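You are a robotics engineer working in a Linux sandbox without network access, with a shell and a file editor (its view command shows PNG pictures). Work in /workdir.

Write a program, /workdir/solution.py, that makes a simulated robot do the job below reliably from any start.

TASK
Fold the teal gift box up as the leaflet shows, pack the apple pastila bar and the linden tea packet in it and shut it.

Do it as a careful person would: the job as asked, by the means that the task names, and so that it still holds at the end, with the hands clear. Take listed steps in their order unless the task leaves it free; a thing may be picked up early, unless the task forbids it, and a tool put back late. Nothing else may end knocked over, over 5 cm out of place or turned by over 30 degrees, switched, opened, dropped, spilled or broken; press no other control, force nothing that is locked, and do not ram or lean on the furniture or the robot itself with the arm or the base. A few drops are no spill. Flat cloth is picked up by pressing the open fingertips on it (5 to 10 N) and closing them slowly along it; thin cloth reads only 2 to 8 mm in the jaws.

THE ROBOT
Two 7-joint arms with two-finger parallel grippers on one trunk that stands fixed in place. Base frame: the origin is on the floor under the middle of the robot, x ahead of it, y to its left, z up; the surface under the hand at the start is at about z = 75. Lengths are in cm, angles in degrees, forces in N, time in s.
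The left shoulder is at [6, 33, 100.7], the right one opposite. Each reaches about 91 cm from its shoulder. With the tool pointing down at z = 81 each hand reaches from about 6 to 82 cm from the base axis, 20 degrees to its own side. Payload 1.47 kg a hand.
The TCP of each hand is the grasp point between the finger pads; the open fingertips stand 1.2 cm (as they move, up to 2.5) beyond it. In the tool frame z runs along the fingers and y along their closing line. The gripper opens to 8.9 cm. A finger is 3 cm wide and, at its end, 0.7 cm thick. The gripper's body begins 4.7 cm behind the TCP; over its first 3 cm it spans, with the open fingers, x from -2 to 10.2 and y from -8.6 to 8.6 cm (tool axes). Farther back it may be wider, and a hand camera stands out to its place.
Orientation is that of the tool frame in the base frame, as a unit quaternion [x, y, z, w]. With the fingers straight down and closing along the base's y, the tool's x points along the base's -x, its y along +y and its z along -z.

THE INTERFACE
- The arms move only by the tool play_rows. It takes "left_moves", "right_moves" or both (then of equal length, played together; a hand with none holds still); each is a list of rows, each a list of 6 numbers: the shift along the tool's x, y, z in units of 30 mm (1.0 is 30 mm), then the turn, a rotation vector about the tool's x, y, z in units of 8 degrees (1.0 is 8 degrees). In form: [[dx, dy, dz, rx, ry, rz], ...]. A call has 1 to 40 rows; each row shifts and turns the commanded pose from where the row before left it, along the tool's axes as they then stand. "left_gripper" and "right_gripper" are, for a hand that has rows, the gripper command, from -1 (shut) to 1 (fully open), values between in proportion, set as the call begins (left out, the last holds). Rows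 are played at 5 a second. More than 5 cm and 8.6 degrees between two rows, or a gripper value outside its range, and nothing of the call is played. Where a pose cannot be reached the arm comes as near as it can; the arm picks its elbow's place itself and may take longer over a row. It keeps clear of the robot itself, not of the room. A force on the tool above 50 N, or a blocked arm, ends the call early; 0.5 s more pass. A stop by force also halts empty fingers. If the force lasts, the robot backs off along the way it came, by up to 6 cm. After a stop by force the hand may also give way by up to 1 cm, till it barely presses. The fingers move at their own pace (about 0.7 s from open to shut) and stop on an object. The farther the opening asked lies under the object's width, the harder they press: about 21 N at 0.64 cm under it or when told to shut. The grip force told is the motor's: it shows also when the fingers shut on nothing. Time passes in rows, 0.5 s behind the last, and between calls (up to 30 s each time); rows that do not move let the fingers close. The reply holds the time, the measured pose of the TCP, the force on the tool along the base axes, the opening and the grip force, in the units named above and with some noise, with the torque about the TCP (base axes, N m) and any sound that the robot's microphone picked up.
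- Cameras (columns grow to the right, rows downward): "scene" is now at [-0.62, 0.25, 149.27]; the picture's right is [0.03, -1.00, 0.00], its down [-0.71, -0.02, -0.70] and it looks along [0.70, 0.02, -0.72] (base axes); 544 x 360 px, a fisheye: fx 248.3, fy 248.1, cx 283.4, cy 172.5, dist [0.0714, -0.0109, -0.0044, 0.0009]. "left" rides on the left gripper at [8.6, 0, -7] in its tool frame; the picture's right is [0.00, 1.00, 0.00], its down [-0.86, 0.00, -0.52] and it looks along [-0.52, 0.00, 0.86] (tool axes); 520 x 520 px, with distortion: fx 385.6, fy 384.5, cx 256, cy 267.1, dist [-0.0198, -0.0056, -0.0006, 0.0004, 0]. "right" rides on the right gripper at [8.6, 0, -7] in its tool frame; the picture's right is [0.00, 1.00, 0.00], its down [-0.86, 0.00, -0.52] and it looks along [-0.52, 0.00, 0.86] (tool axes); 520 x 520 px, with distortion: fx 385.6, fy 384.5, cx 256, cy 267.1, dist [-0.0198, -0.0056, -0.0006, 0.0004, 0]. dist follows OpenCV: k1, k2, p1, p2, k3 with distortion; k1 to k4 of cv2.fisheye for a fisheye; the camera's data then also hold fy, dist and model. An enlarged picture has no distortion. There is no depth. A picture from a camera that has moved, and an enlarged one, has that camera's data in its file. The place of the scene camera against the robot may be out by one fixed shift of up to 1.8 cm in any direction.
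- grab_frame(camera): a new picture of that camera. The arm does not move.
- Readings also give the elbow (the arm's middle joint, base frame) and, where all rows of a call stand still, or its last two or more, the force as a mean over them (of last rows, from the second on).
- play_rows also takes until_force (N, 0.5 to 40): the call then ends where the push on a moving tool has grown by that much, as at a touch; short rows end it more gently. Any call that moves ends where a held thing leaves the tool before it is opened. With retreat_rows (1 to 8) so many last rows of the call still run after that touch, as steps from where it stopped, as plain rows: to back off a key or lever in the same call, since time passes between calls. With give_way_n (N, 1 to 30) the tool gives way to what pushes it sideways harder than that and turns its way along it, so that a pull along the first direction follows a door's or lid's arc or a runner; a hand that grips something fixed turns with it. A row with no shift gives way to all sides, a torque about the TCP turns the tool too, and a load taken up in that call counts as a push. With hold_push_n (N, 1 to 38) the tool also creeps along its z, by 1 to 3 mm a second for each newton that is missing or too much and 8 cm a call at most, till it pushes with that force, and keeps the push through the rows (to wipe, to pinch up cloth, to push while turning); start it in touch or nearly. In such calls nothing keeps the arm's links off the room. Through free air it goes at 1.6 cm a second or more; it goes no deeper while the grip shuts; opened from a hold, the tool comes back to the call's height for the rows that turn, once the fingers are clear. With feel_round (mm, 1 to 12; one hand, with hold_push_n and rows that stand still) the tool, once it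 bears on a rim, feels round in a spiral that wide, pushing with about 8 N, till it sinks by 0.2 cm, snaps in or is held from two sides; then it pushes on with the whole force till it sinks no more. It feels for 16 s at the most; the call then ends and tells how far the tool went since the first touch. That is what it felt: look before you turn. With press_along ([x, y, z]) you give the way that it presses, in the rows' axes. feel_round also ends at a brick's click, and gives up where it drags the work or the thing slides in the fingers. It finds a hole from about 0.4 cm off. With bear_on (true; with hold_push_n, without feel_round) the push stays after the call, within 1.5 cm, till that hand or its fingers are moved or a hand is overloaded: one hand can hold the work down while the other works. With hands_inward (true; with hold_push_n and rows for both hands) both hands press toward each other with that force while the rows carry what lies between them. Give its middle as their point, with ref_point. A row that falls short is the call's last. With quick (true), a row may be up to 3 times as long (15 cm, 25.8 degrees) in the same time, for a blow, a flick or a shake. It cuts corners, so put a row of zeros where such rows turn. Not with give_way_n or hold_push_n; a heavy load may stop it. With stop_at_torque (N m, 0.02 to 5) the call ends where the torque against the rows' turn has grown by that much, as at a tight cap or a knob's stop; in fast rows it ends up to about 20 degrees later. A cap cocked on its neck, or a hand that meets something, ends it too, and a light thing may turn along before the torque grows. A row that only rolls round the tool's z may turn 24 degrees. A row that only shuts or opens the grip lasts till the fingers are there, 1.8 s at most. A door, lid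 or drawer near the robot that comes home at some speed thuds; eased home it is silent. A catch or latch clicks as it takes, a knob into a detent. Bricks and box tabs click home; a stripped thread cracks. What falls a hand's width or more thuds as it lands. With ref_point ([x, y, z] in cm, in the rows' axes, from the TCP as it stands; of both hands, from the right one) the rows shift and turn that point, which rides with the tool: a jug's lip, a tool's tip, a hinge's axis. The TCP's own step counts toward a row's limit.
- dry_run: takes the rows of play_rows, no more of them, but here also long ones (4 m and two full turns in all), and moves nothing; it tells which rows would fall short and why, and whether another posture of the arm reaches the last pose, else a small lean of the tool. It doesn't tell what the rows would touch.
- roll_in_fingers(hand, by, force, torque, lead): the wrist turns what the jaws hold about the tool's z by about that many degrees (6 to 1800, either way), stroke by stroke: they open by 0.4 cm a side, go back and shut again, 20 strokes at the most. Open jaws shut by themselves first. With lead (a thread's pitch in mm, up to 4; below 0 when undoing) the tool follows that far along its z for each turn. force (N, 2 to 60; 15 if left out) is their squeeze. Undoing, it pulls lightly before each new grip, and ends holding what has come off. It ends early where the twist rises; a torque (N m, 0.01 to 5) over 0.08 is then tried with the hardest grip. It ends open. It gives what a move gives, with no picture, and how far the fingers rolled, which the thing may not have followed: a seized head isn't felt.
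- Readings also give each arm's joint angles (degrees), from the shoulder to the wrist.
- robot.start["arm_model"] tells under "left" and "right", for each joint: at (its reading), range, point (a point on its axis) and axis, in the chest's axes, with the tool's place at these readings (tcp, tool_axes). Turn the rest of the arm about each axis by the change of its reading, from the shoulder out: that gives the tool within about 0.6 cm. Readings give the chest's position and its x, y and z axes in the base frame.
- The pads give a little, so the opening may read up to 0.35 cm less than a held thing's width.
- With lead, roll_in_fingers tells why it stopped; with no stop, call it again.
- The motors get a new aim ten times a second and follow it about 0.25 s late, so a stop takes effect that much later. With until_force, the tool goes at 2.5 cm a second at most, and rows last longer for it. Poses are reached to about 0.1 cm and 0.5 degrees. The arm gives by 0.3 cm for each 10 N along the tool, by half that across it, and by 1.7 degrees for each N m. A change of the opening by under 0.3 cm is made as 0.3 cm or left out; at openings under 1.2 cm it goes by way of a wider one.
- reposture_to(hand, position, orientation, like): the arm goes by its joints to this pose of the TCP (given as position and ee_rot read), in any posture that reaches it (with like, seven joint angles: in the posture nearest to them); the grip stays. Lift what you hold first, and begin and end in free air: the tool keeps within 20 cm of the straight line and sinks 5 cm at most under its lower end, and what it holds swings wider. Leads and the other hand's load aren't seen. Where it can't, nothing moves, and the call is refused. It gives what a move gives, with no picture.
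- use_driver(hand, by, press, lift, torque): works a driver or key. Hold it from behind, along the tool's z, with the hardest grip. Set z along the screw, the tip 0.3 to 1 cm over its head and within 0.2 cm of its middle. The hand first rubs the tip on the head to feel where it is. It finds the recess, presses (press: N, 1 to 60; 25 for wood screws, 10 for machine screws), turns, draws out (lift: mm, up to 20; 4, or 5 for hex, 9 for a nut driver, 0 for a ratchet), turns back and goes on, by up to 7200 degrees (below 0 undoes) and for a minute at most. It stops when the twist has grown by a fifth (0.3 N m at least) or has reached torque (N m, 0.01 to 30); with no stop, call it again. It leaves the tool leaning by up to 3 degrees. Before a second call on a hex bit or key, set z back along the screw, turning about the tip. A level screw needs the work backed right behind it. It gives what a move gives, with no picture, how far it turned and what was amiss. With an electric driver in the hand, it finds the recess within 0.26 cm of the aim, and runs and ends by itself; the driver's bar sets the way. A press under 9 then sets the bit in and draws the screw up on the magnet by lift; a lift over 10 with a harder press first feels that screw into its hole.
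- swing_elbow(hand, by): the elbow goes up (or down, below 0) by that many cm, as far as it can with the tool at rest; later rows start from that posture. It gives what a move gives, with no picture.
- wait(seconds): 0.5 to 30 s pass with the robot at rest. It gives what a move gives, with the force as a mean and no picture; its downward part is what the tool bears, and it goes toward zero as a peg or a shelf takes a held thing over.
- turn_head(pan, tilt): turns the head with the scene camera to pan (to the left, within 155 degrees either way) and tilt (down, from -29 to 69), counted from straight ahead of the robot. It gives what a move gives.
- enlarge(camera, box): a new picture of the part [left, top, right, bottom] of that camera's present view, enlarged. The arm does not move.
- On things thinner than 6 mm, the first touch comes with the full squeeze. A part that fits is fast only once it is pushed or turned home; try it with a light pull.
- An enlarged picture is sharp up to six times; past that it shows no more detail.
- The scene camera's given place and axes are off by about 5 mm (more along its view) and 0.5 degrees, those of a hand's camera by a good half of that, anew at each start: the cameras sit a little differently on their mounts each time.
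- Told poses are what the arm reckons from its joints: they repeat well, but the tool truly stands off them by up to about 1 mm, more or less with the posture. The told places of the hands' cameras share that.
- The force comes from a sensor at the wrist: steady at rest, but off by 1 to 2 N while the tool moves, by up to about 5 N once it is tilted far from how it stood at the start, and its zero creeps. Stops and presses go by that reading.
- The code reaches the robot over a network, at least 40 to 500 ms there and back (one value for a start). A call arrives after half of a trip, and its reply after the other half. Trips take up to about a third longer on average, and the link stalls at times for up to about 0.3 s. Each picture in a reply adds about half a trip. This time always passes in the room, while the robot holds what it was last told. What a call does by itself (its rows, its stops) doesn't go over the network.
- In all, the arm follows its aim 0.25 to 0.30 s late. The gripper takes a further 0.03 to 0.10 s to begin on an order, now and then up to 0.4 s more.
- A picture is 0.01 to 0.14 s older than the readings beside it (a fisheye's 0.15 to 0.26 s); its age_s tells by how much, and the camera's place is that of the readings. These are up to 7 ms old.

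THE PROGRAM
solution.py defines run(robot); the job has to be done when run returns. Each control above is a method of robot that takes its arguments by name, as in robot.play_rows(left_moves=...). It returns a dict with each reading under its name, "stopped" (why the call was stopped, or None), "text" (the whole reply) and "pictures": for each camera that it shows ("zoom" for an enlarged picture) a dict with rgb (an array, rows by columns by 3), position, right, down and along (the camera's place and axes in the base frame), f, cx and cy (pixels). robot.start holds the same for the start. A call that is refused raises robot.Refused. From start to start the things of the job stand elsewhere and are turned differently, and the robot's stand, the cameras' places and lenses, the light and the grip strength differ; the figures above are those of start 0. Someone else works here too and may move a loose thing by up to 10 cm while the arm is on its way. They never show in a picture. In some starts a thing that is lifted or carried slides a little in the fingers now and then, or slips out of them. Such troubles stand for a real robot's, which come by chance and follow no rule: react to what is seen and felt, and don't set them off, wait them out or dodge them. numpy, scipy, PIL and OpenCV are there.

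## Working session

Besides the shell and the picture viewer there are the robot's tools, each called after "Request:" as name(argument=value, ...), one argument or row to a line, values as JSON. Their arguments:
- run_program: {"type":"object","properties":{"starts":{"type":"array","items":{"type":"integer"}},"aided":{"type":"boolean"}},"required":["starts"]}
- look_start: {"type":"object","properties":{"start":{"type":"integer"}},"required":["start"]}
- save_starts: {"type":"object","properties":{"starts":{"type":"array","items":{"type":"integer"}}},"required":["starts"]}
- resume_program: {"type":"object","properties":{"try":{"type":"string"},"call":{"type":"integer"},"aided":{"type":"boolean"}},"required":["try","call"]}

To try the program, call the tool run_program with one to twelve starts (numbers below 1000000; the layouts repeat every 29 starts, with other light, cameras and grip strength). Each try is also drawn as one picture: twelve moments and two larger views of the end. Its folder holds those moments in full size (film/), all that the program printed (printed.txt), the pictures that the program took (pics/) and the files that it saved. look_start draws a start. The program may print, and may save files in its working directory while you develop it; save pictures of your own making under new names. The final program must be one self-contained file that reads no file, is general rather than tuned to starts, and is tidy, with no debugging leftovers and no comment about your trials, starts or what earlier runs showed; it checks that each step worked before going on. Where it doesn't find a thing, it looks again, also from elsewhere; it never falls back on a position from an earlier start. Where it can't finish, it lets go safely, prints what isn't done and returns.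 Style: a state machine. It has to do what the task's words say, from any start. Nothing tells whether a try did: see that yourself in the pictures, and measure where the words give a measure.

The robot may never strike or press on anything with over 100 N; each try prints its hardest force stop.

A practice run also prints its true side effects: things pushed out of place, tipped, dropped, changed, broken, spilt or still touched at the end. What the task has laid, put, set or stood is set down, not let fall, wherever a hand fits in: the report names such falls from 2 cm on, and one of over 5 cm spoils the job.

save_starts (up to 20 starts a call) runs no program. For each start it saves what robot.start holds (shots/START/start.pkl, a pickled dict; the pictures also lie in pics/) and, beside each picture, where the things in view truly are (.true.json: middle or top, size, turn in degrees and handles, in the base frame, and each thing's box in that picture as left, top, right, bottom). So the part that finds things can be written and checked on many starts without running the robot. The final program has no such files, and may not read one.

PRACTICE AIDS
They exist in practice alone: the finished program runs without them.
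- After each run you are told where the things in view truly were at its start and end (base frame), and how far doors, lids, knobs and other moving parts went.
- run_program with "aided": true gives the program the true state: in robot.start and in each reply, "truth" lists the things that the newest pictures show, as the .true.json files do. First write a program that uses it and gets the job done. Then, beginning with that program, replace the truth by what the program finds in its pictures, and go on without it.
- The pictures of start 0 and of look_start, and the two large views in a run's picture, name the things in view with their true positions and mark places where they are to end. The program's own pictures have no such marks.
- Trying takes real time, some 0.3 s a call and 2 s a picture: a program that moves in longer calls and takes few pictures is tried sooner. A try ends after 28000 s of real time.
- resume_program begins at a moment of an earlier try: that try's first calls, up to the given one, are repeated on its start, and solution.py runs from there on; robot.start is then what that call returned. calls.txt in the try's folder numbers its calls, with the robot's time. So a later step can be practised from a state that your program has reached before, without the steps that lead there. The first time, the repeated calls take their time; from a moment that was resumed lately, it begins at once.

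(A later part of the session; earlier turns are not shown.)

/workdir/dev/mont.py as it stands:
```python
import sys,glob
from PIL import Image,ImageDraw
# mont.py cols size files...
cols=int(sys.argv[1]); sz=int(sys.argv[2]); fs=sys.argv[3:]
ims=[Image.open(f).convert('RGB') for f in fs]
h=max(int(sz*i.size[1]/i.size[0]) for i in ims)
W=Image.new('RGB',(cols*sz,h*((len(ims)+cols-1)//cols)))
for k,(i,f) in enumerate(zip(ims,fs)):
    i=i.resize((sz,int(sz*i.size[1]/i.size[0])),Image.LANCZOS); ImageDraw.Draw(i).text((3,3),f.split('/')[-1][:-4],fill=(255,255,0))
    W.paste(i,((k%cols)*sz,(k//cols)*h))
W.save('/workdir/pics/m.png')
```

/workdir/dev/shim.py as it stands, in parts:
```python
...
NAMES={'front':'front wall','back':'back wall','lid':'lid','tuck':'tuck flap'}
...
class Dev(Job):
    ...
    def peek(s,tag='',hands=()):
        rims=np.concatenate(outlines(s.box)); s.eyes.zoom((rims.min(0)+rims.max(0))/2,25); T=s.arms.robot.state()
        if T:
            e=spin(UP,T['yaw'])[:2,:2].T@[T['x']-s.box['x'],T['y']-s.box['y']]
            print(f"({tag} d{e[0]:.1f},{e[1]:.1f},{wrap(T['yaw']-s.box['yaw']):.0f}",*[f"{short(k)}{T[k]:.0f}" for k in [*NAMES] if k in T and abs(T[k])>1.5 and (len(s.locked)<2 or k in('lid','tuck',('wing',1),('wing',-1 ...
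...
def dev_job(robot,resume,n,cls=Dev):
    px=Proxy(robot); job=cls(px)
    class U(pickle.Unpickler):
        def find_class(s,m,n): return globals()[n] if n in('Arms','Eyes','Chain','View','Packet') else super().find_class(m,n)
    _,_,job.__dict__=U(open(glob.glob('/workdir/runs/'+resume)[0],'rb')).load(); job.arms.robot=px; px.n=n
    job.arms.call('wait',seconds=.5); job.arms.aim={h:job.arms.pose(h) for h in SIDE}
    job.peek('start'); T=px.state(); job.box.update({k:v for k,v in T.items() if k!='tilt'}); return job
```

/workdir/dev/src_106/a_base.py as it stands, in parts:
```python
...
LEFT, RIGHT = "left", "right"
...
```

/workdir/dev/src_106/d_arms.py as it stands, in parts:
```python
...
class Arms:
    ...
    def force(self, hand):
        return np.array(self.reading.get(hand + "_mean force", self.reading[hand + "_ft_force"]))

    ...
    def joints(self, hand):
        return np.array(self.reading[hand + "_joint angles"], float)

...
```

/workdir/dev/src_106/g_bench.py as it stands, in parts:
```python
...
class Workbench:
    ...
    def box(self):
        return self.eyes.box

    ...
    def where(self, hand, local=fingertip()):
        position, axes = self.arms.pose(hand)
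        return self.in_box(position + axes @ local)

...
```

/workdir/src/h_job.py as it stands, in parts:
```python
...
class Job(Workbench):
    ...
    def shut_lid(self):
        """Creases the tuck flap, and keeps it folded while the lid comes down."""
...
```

```bash
cd /workdir; cat > solution.py <<'EOF'
import sys; sys.path.insert(0,'/workdir/dev')
from shim import *
class D(Dev):
    pass
def run(robot):
    j=dev_job(robot,'100_start35/job_304*',316,D)
    print({k:round(v,1) for k,v in j.box.items() if k in NAMES or k in('x','y','yaw')})
    print('L',j.where(LEFT),'R',j.where(RIGHT),j.arms.joints(LEFT),j.arms.joints(RIGHT))
    play=j.arms.play
    def p(*a,**k):
        r=play(*a,**k); f=(j.force(LEFT).round(0),j.force(RIGHT).round(0)); n=j.arms.robot.n
        print('\n',n,list(a[0]),*f,j.where(LEFT).round(1),j.where(RIGHT).round(1),end=' '); j.peek(); return r
    j.arms.play=p
    try: j.shut_lid()
    except Failed as e: print(e)
EOF
```

```text
(no output)
```

Request:
resume_program(
  try="runs/106_start20",
  call=316,
  aided=true,
)

```text
start 20: the program ran to its end; ended at 618 s after 3 calls; force stops 0; side effects: none; picture: runs/107_start20/film.png
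truly, at the start (base frame, cm): teal gift box middle [53.0, -4.6, 75.1], turned -23.0 degrees; apple pastila bar middle [57.8, 32.5, 75.9], turned 8.0 degrees; teal gift box inside top [53.2, -4.2, 75.3], turned -23.0 degrees; linden tea packet middle [52.7, -27.6, 75.9], turned 111.0 degrees; scrap tray middle [53.5, 69.5, 76.4], turned -90.0 degrees; teal gift box front wall middle [49.7, -12.4, 75.1], turned to 0.0 degrees (shut 90.0, open 0.0); teal gift box left front ear middle [39.7, -8.0, 75.1], turned to -0.0 degrees (shut 90.0, open 0.0); teal gift box right front ear middle [59.7, -16.6, 75.1], turned to -0.0 degrees (shut 90.0, open 0.0); teal gift box left outer wall middle [42.0, 0.1, 75.1], turned to -0.0 degrees (shut 90.0, open 0.0); teal gift box left wall top middle [38.8, 1.5, 75.1], turned to -0.0 degrees (shut 90.0, open 0.0); teal gift box left inner wall middle [35.6, 2.8, 75.1], turned to -0.0 degrees (shut 90.0, open 0.0); teal gift box right outer wall middle [64.1, -9.3, 75.1], turned to -0.0 degrees (shut 90.0, open 0.0); teal gift box right wall top middle [67.3, -10.6, 75.1], turned to 0.0 degrees (shut 90.0, open 0.0); teal gift box back wall middle [56.4, 3.3, 75.1], turned to -0.0 degrees (shut 90.0, open 0.0); teal gift box left back ear middle [46.3, 7.4, 75.1], turned to 0.0 degrees (shut 90.0, open 0.0); teal gift box right inner wall middle [70.4, -12.0, 75.1], turned to 0.0 degrees (shut 90.0, open 0.0)
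truly, at the end (base frame, cm): teal gift box middle [41.1, -6.5, 80.4], turned -6.0 degrees; apple pastila bar middle [54.4, 3.4, 77.4], turned 81.0 degrees; teal gift box inside top [41.2, -6.2, 80.0], turned -6.0 degrees; linden tea packet middle [52.0, -1.5, 76.9], turned 176.0 degrees; teal gift box left front ear middle [30.6, -4.1, 87.0], turned to -15.1 degrees (shut 90.0, open 0.0); teal gift box right lid wing middle [52.5, 5.4, 75.3], turned to -1.1 degrees (shut 90.0, open 0.0); teal gift box left outer wall middle [29.2, -5.2, 80.4], turned to -0.7 degrees (shut 90.0, open 0.0); teal gift box front wall middle [41.3, -4.9, 86.5], turned to 88.8 degrees (shut 90.0, open 0.0); teal gift box lid middle [42.5, 6.4, 75.3], turned to -4.8 degrees (shut 90.0, open 0.0); teal gift box left wall top middle [25.7, -4.9, 80.4], turned to -0.0 degrees (shut 90.0, open 0.0); teal gift box right front ear middle [52.0, -6.4, 87.0], turned to -14.4 degrees (shut 90.0, open 0.0); teal gift box tuck flap middle [43.4, 14.4, 75.2], turned to 1.6 degrees (shut 90.0, open 0.0); teal gift box back wall middle [41.6, -1.9, 75.3], turned to 77.5 degrees (shut 90.0, open 0.0); teal gift box left inner wall middle [22.3, -4.6, 80.3], turned to -0.0 degrees (shut 90.0, open 0.0); teal gift box right outer wall middle [53.1, -7.8, 80.4], turned to 0.1 degrees (shut 90.0, open 0.0); teal gift box left back ear middle [30.8, -0.9, 75.3], turned to -1.0 degrees (shut 90.0, open 0.0)
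truly, parts that move: teal gift box front wall turns from 90 (shut) to 0 (open) degrees: 0 at the start, 0 to 149.5 on the way, 88.8 at the end; teal gift box left front ear turns from 90 (shut) to 0 (open) degrees: -0 at the start, -31.8 to -0 on the way, -15.1 at the end; teal gift box right front ear turns from 90 (shut) to 0 (open) degrees: -0 at the start, -31.8 to -0 on the way, -14.4 at the end; teal gift box left outer wall turns from 90 (shut) to 0 (open) degrees: -0 at the start, -0.7 to 0.9 on the way, -0.7 at the end; teal gift box left wall top turns from 90 (shut) to 0 (open) degrees: -0 at the start, -0 to -0 on the way, -0 at the end; teal gift box left inner wall turns from 90 (shut) to 0 (open) degrees: -0 at the start, -0 to -0 on the way, -0 at the end; teal gift box right outer wall turns from 90 (shut) to 0 (open) degrees: -0 at the start, -0 to 0.9 on the way, 0.1 at the end; teal gift box right wall top turns from 90 (shut) to 0 (open) degrees: 0 at the start, 0 to 0 on the way, 0 at the end
(start d-9.5,-7.7,-94 lid-5 T2 t74) {'front': 88.8, 'back': 77.5, 'lid': -4.8, 'tuck': 1.6, ('front ear', 1): -14.4, ('back ear', 1): -0.5, ('outer', 1): 0.1, ('top', 1): 0.0, ('inner', 1): 0.0, ('wing', 1): -1.1, ('front ear', -1): -15.1, ('back ear', -1): np.float64(89.0), ('outer', -1): 89, ('top', -1): 93, ('inner', -1): 87, ('wing', -1): 0.2, 'yaw': np.float64(-6.0), 'x': np.float64(41.1), 'y': np.float64(-6.5)}
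L [ 5.99 12.56 10.7 ] R [  4.26 -15.38  10.75] [ 19.9  22.9 -14.  121.3  74.3  76.1  62. ] [-43.4   4.6  25.  148.4  74.2  68.6  -3.4]
[319 right hand out on: row 6 (row 6: joint 4 at its end (1 is at the shoulder); short by 0.7 cm and 2.0 degrees)] the right hand fell short of its aim
```

```bash
cd /workdir; ls runs/107_start20 runs/107_start20/film; head -5 runs/107_start20/calls.txt; tail -5 runs/107_start20/calls.txt; diff <(cut -d' ' -f1-4 runs/107_start20/calls.txt) <(cut -d' ' -f1-4 runs/106_start20/calls.txt) | head -20
```

```text
runs/107_start20:
calls.txt
film
film.png
pics
printed.txt
solution.py

runs/107_start20/film:
00_0s.png
01_25s.png
02_56s.png
03_87s.png
04_114s.png
05_155s.png
06_194s.png
07_252s.png
08_315s.png
09_415s.png
10_513s.png
11_618s.png
1 5.6 s play_rows
2 6.8 s turn_head
3 7.8 s wait
4 7.9 s grab_frame
5 8.3 s enlarge
315 614.3 s play_rows
316 614.4 s enlarge
317 615.5 s wait
318 615.5 s enlarge
319 618.3 s play_rows
75c75
< 75 130.6 s enlarge
---
> 75 130.7 s enlarge
80,81c80,81
< 80 150.3 s play_rows
< 81 152.1 s play_rows
---
> 80 150.4 s play_rows
> 81 152.2 s play_rows
84,319c84,386
< 84 155.3 s play_rows
< 85 155.3 s enlarge
< 86 159.6 s play_rows
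< 87 161.4 s play_rows
< 88 162.6 s play_rows
< 89 162.7 s enlarge
< 90 165.0 s play_rows
< 91 167.6 s play_rows
< 92 167.6 s enlarge
```

View /workdir/runs/107_start20/film.png

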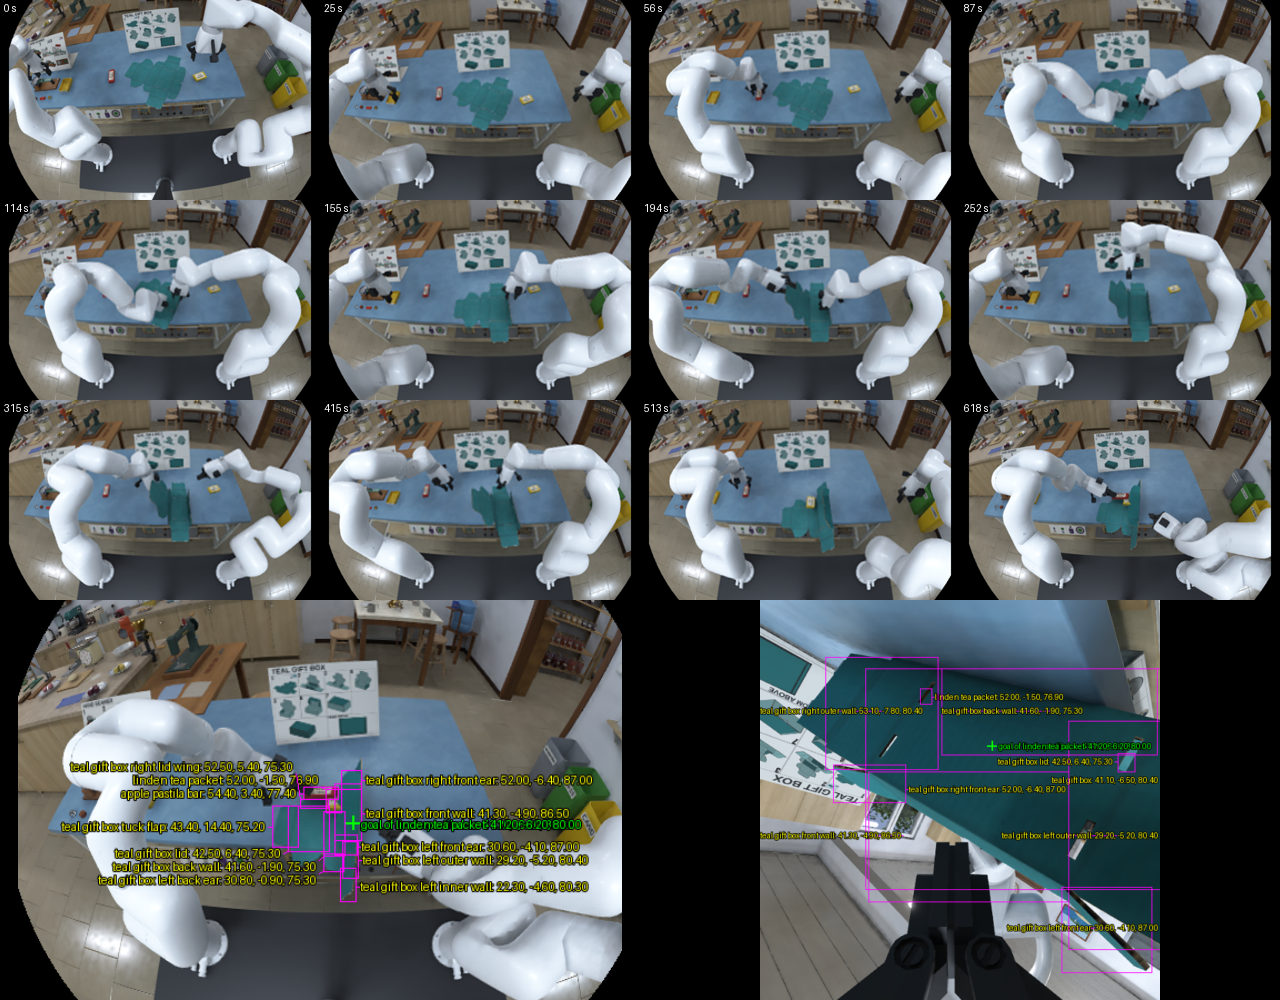

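```bash
cd /workdir; python3 - <<'EOF'
import glob
for s in (20,21,22,23,24,25,26,28,1000):
    L=[l.split() for l in open(f'runs/106_start{s}/calls.txt')]
    L=[(int(l[0]),float(l[1]),l[3]) for l in L]
    # find the long run of play_rows
    best=(0,0)
    i=0
    while i<len(L):
        j=i
        while j<len(L) and L[j][2] in('play_rows','swing_elbow'): j+=1
        if i>250 and 19<j-i<28 and L[i-1][2]=='enlarge' and L[i][1]-L[i-1][1]<3: best=(i,j)
        i=j+1
    i,j=best
    print(s,i,' '.join(f'{L[k][1]-L[k-1][1]:.1f}' for k in range(i,j)))
EOF
ls runs/106_start20/film; python3 dev/mont.py 2 640 runs/106_start20/pics/316_zoom.png runs/106_start20/pics/338_zoom.png
```

```text
20 316 2.3 2.6 2.0 4.6 2.3 1.4 1.8 2.6 1.1 2.6 2.6 1.8 1.2 1.3 5.8 2.4 2.4 0.9 0.8 1.9 3.6
21 318 2.6 2.7 2.2 4.7 2.6 1.5 2.0 2.7 1.5 2.7 3.0 2.0 1.4 1.5 3.7 2.0 1.7 1.3 1.4 2.1 4.0 1.5
22 348 2.7 2.9 2.3 5.0 2.6 1.7 2.1 2.8 1.5 2.8 2.9 2.2 1.5 1.7 6.0 2.1 1.8 1.5 1.4 2.3 4.1 1.7
23 321 2.6 2.9 2.1 4.7 2.5 1.5 2.1 2.7 1.3 2.7 2.6 1.9 1.3 1.5 6.5 2.4 2.3 1.2 1.3 2.1 3.5 1.4
24 305 2.4 2.7 2.0 4.7 2.4 1.5 1.8 2.7 1.2 2.7 2.7 1.8 1.3 1.4 3.6 1.8 2.3 1.1 1.2 2.1 4.3 1.7
25 332 2.8 2.8 2.3 5.0 2.6 1.7 2.3 2.9 1.7 2.8 2.9 2.3 1.5 1.7 6.1 2.7 2.0 1.5 1.5 2.3 4.1 1.8
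26 329 2.4 2.6 2.1 4.7 2.4 1.4 1.9 2.6 1.3 2.8 2.7 2.1 1.3 1.4 6.1 1.5 2.2 1.7 1.1 1.2 2.2 3.7 1.3 1.5
28 306 2.3 2.7 2.0 4.7 2.5 1.5 1.8 2.6 2.0 2.6 2.9 1.8 1.2 1.5 3.4 2.4 1.7 1.0 1.3 2.0 4.2
1000 316 2.4 2.6 2.0 4.6 2.5 1.4 2.0 2.6 1.3 2.6 2.4 2.0 1.2 1.4 5.9 1.8 1.0 1.8 1.2 1.2 2.0 3.6 1.4
00_0s.png
01_25s.png
02_48s.png
03_87s.png
04_131s.png
05_178s.png
06_266s.png
07_331s.png
08_459s.png
09_635s.png
10_705s.png
11_756s.pngTraceback (most recent call last):
  File "/workdir/dev/mont.py", line 5, in <module>
    ims=[Image.open(f).convert('RGB') for f in fs]
         ~~~~~~~~~~^^^
    fp = builtins.open(filename, "rb")
FileNotFoundError: [Errno 2] No such file or directory: 'runs/106_start20/pics/316_zoom.png'
```

View /workdir/pics/m.png

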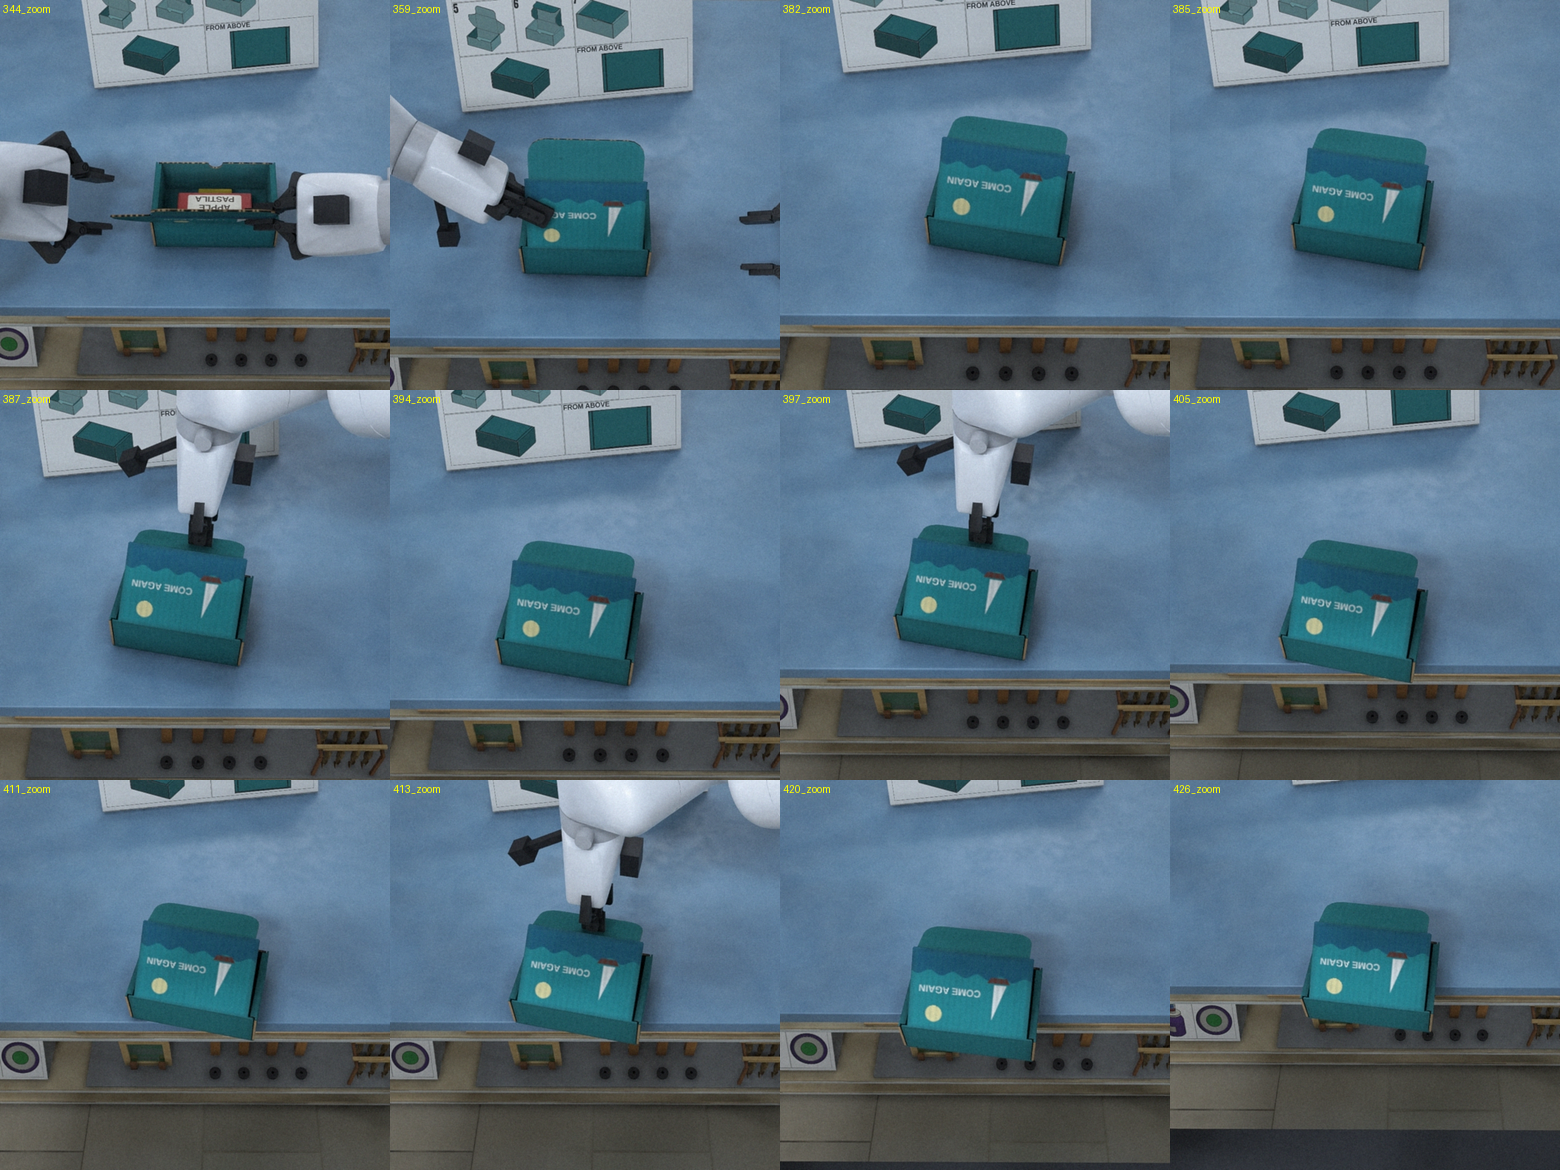

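```bash
cd /workdir; python3 - <<'EOF'
from PIL import Image
a=Image.open('runs/106_start20/film/09_635s.png'); b=Image.open('runs/106_start20/film/10_705s.png'); print(a.size)
W,H=a.size
box=(int(W*.3),int(H*.2),int(W*.75),int(H*.7))
im=Image.new('RGB',(1500,560))
for i,p in enumerate((a,b)): im.paste(p.crop(box).resize((750,560),Image.BICUBIC),(750*i,0))
im.save('pics/m.png')
EOF
python3 - <<'EOF'
import json
for n in (359,382): print(open(f'/workdir/runs/106_start20/pics/{n}_zoom.json').read()[:600])
EOF
```

```text
(640, 400)
{"position": [-1.37, -0.0, 148.24], "right": [-0.001, -1.0, 0.0], "down": [-0.7887, 0.0008, -0.6148], "along": [0.6148, -0.0006, -0.7887], "f": 845.6, "cx": 275.1, "cy": 301.9, "age_s": 0.229}
{"position": [-1.38, -0.0, 148.24], "right": [-0.001, -1.0, 0.0], "down": [-0.7887, 0.0008, -0.6148], "along": [0.6148, -0.0007, -0.7887], "f": 908.8, "cx": 275.4, "cy": 257.7, "age_s": 0.213}
```

View /workdir/pics/m.png

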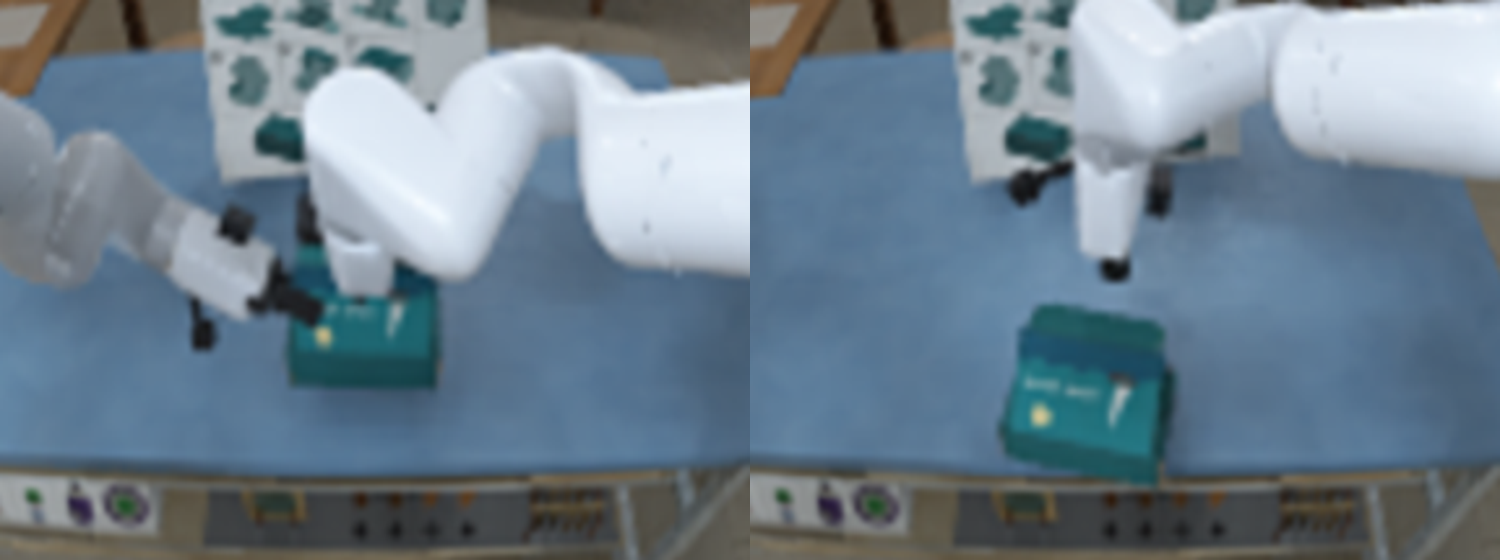

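```bash
cd /workdir; grep -h -A1 "shut_lid" runs/100_start*/printed.txt | grep -v "^--" | cut -c1-330; echo; grep -h "lock_sides" runs/100_start*/printed.txt | cut -c1-330
```

```text
#358 shut_lid F89 B89 L22: [375 stop: left tool] 
#380 press_lid F89 B89 L85: The box is folded, packed and shut.
#304 shut_lid F89 B89 L23: [321 stop: left tool] [326 right hand out on: row 1] 
#327 press_lid F89 B89 L90: The box is folded, packed and shut.
#317 shut_lid F89 B89 L22: [334 stop: left tool] [339 right hand out on: row 1] 
#340 press_lid F89 B89 L89: The box is folded, packed and shut.
#304 shut_lid F89 B89 L22: [325 right hand out on: row 1] 
#326 press_lid F89 B89 L95: The box is folded, packed and shut.
#316 shut_lid F89 B89 L23: [333 stop: left tool] [338 left hand out of: row 1] [339 right hand out on: row 1] 
#341 press_lid F89 B89 L90: The box is folded, packed and shut.
#316 shut_lid F89 B89 L23: [333 stop: left tool] [338 right hand out on: row 1] 
#339 press_lid F89 B89 L90: The box is folded, packed and shut.
#356 shut_lid F89 B89 L22: [373 stop: left tool] [378 right hand out on: row 1] 
#379 press_lid F89 B89 L95: The box is folded, packed and shut.
#316 shut_lid F89 B89 L23: [333 stop: left tool] [338 right hand out on: row 1] 
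#339 press_lid F89 B89 L89: <345 a0.95 e0.05,-0.30,-0.1> The box is folded, packed and shut.
#328 shut_lid F89 B89 L23: [345 stop: left tool] [350 right hand out on: row 1] 
#351 press_lid F89 B89 L90: The box is folded, packed and shut.
#343 shut_lid F89 B89 L23: [360 stop: left tool] [365 right hand out on: row 1] 
#366 press_lid F89 B89 L90: The box is folded, packed and shut.
#313 shut_lid F89 B89 L22: [330 stop: left tool] [335 right hand out on: row 1] 
#336 press_lid F89 B89 L85: The box is folded, packed and shut.
#321 shut_lid F89 B89 L22: [338 stop: left tool] [343 right hand out on: row 1] 
#344 press_lid F89 B89 L95: The box is folded, packed and shut.

#197 lock_sides F88 B73 L-28: w0.93 [232 heard click, click] 
#234 lock_sides F89 B89 L-28: <240 a0.85 e0.01,-0.28,-0.3> w0.93 [263 heard click, click] 
#156 lock_sides F88 B73 L-31: w0.94 [191 heard click, click] 
#193 lock_sides F89 B89 L-31: w0.94 [216 heard click, click] [225 right hand out on: row 1] 
#157 lock_sides F89 B72 L-27: w0.93 [192 heard click, click] 
#194 lock_sides F89 B89 L-27: w0.93 [217 heard click, click] 
#157 lock_sides F89 B78 L-27: <163 a0.58> w0.92 [192 heard click, click] 
#194 lock_sides F89 B89 L-27: w0.92 [217 heard click, click] 
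#169 lock_sides F88 B75 L-31: w0.91 [204 heard click, click] 
#206 lock_sides F89 B89 L-31: <212 a0.89 e0.01,-0.34,-0.1> w0.91 [229 heard click, click] 
#168 lock_sides F89 B71 L-27: w0.92 [203 heard click, click] 
#205 lock_sides F89 B89 L-27: w0.92 [228 heard click, click] 
#157 lock_sides F88 B83 L-21: <160 a0.58> <163 a0.54> w0.92 [192 heard click, click] <194 a0.58 lid-21/-28> 
#194 lock_sides F89 B89 L-21: w0.32 Trouble in rolling the side walls over into their slots: the right hand, 0.3 cm open, does not hold the folded side wall.
#229 lock_sides F91 B89 L-21: w0.92 [252 heard click, click] [261 right hand out on: row 1] 
#167 lock_sides F89 B72 L-27: w0.91 [202 heard click, click] <204 a0.56> 
#204 lock_sides F89 B89 L-28: <207 a0.60 e0.04,-0.32,0.4> w0.91 [227 heard click, click] [236 left hand out of: row 1] 
#167 lock_sides F88 B72 L-28: w0.92 [202 heard click, click] 
#204 lock_sides F89 B89 L-28: <210 a0.90 e0.00,-0.32,-0.0> w0.92 [233 heard click, click] <236 a0.94 e-0.00,-0.11,0.9> 
#195 lock_sides F88 B80 L-29: w0.92 [226 heard click, click] 
#233 lock_sides F89 B89 L-29: w0.92 [262 heard click, click] 
#166 lock_sides F88 B72 L-27: w0.94 [201 heard click, click] 
#203 lock_sides F89 B89 L-28: w0.94 [226 heard click, click] 
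#173 lock_sides F88 B71 L-27: w0.92 [208 heard click, click] <210 a0.57> 
#210 lock_sides F89 B89 L-28: w0.92 [233 heard click, click] 
```

```bash
cd /workdir; cat runs/106_start27/printed.txt; sed -n 198,232p runs/106_start27/calls.txt | tr '\n' ';'; ls runs/106_start27/film; ls runs/106_start27/pics/*.png | tr '\n' ' ' | sed 's#runs/106_start27/pics/##g'
```

```text
Trouble in raising the front wall: the front wall's edge does not come up.
Trouble in rolling the side walls over into their slots: the right hand, 4.5 cm open, does not hold the folded side wall.
Trouble in rolling the side walls over into their slots: the box is not to be seen.
Trouble in rolling the side walls over into their slots: the box is not to be seen.
Trouble in rolling the side walls over into their slots: the box is not to be seen.
Trouble in rolling the side walls over into their slots: the box is not to be seen.
Not done: rolling the side walls over into their slots, packing the tea and the bar, creasing the lid's wings, shutting the lid, pressing the lid home.
198 395.7 s play_rows;199 397.3 s play_rows;200 397.4 s enlarge;201 399.4 s play_rows;202 402.6 s play_rows;203 402.7 s enlarge;204 406.3 s play_rows;205 408.0 s play_rows;206 408.1 s enlarge;207 409.8 s play_rows;208 411.4 s play_rows;209 413.5 s play_rows;210 414.6 s play_rows;211 418.1 s play_rows;212 420.9 s play_rows;213 423.7 s play_rows;214 425.2 s play_rows;215 427.3 s play_rows;216 432.5 s play_rows;217 433.6 s play_rows;218 434.6 s play_rows;219 435.6 s play_rows;220 436.7 s play_rows;221 437.8 s play_rows;222 438.8 s play_rows;223 442.9 s play_rows;224 445.1 s play_rows;225 446.8 s play_rows;226 448.7 s play_rows;227 450.5 s play_rows;228 452.2 s play_rows;229 454.0 s play_rows;230 455.7 s play_rows;231 456.9 s play_rows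;232 459.8 s play_rows;00_0s.png
01_26s.png
02_68s.png
03_103s.png
04_134s.png
05_212s.png
06_300s.png
07_468s.png
08_494s.png
09_525s.png
10_568s.png
11_586s.png
000_left.png 000_right.png 000_scene.png 005_scene.png 006_zoom.png 007_zoom.png 009_right.png 012_right.png 014_right.png 017_zoom.png 018_scene.png 019_zoom.png 020_zoom.png 021_scene.png 022_zoom.png 023_scene.png 024_zoom.png 026_zoom.png 030_zoom.png 046_zoom.png 061_zoom.png 077_zoom.png 089_zoom.png 090_zoom.png 091_scene.png 092_zoom.png 093_scene.png 094_zoom.png 096_zoom.png 100_zoom.png 121_zoom.png 132_zoom.png 134_zoom.png 142_zoom.png 144_zoom.png 149_zoom.png 152_zoom.png 166_zoom.png 179_zoom.png 182_zoom.png 185_zoom.png 192_zoom.png 194_zoom.png 198_zoom.png 215_zoom.png 218_zoom.png 222_zoom.png 239_zoom.png 242_zoom.png 245_zoom.png 279_zoom.png 282_scene.png 283_zoom.png 284_zoom.png 287_scene.png 288_zoom.png 289_zoom.png 292_scene.png 293_zoom.png 294_zoom.png 295_zoom.png 298_scene.png 299_zoom.png 300_zoom.png 303_scene.png 304_zoom.png 305_zoom.png 308_scene.png 309_zoom.png 310_zoom.png 311_zoom.png 314_scene.png 315_zoom.png 316_zoom.png 319_scene.png 320_zoom.png 321_zoom.png 324_scene.png 325_zoom.png 326_zoom.png 327_zoom.png 330_scene.png 331_zoom.png 332_zoom.png 335_scene.png 336_zoom.png 337_zoom.png 340_scene.png 341_zoom.png 342_zoom.png 
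```

```bash
cd /workdir; python3 - <<'EOF'
from PIL import Image
fs=['runs/106_start27/pics/239_zoom.png','runs/106_start27/pics/245_zoom.png','runs/106_start27/pics/279_zoom.png','runs/106_start26/pics/'+sorted(f for f in __import__('os').listdir('runs/106_start26/pics') if f.endswith('zoom.png'))[-1]]
im=Image.new('RGB',(1560,780))
for i,f in enumerate([fs[0],fs[2]]):
    p=Image.open(f); W,H=p.size
    im.paste(p.crop((int(W*.15),int(H*.1),int(W*.9),int(H*.85))).resize((780,780),Image.BICUBIC),(780*i,0))
im.save('pics/m.png')
EOF
```

```text
(no output)
```

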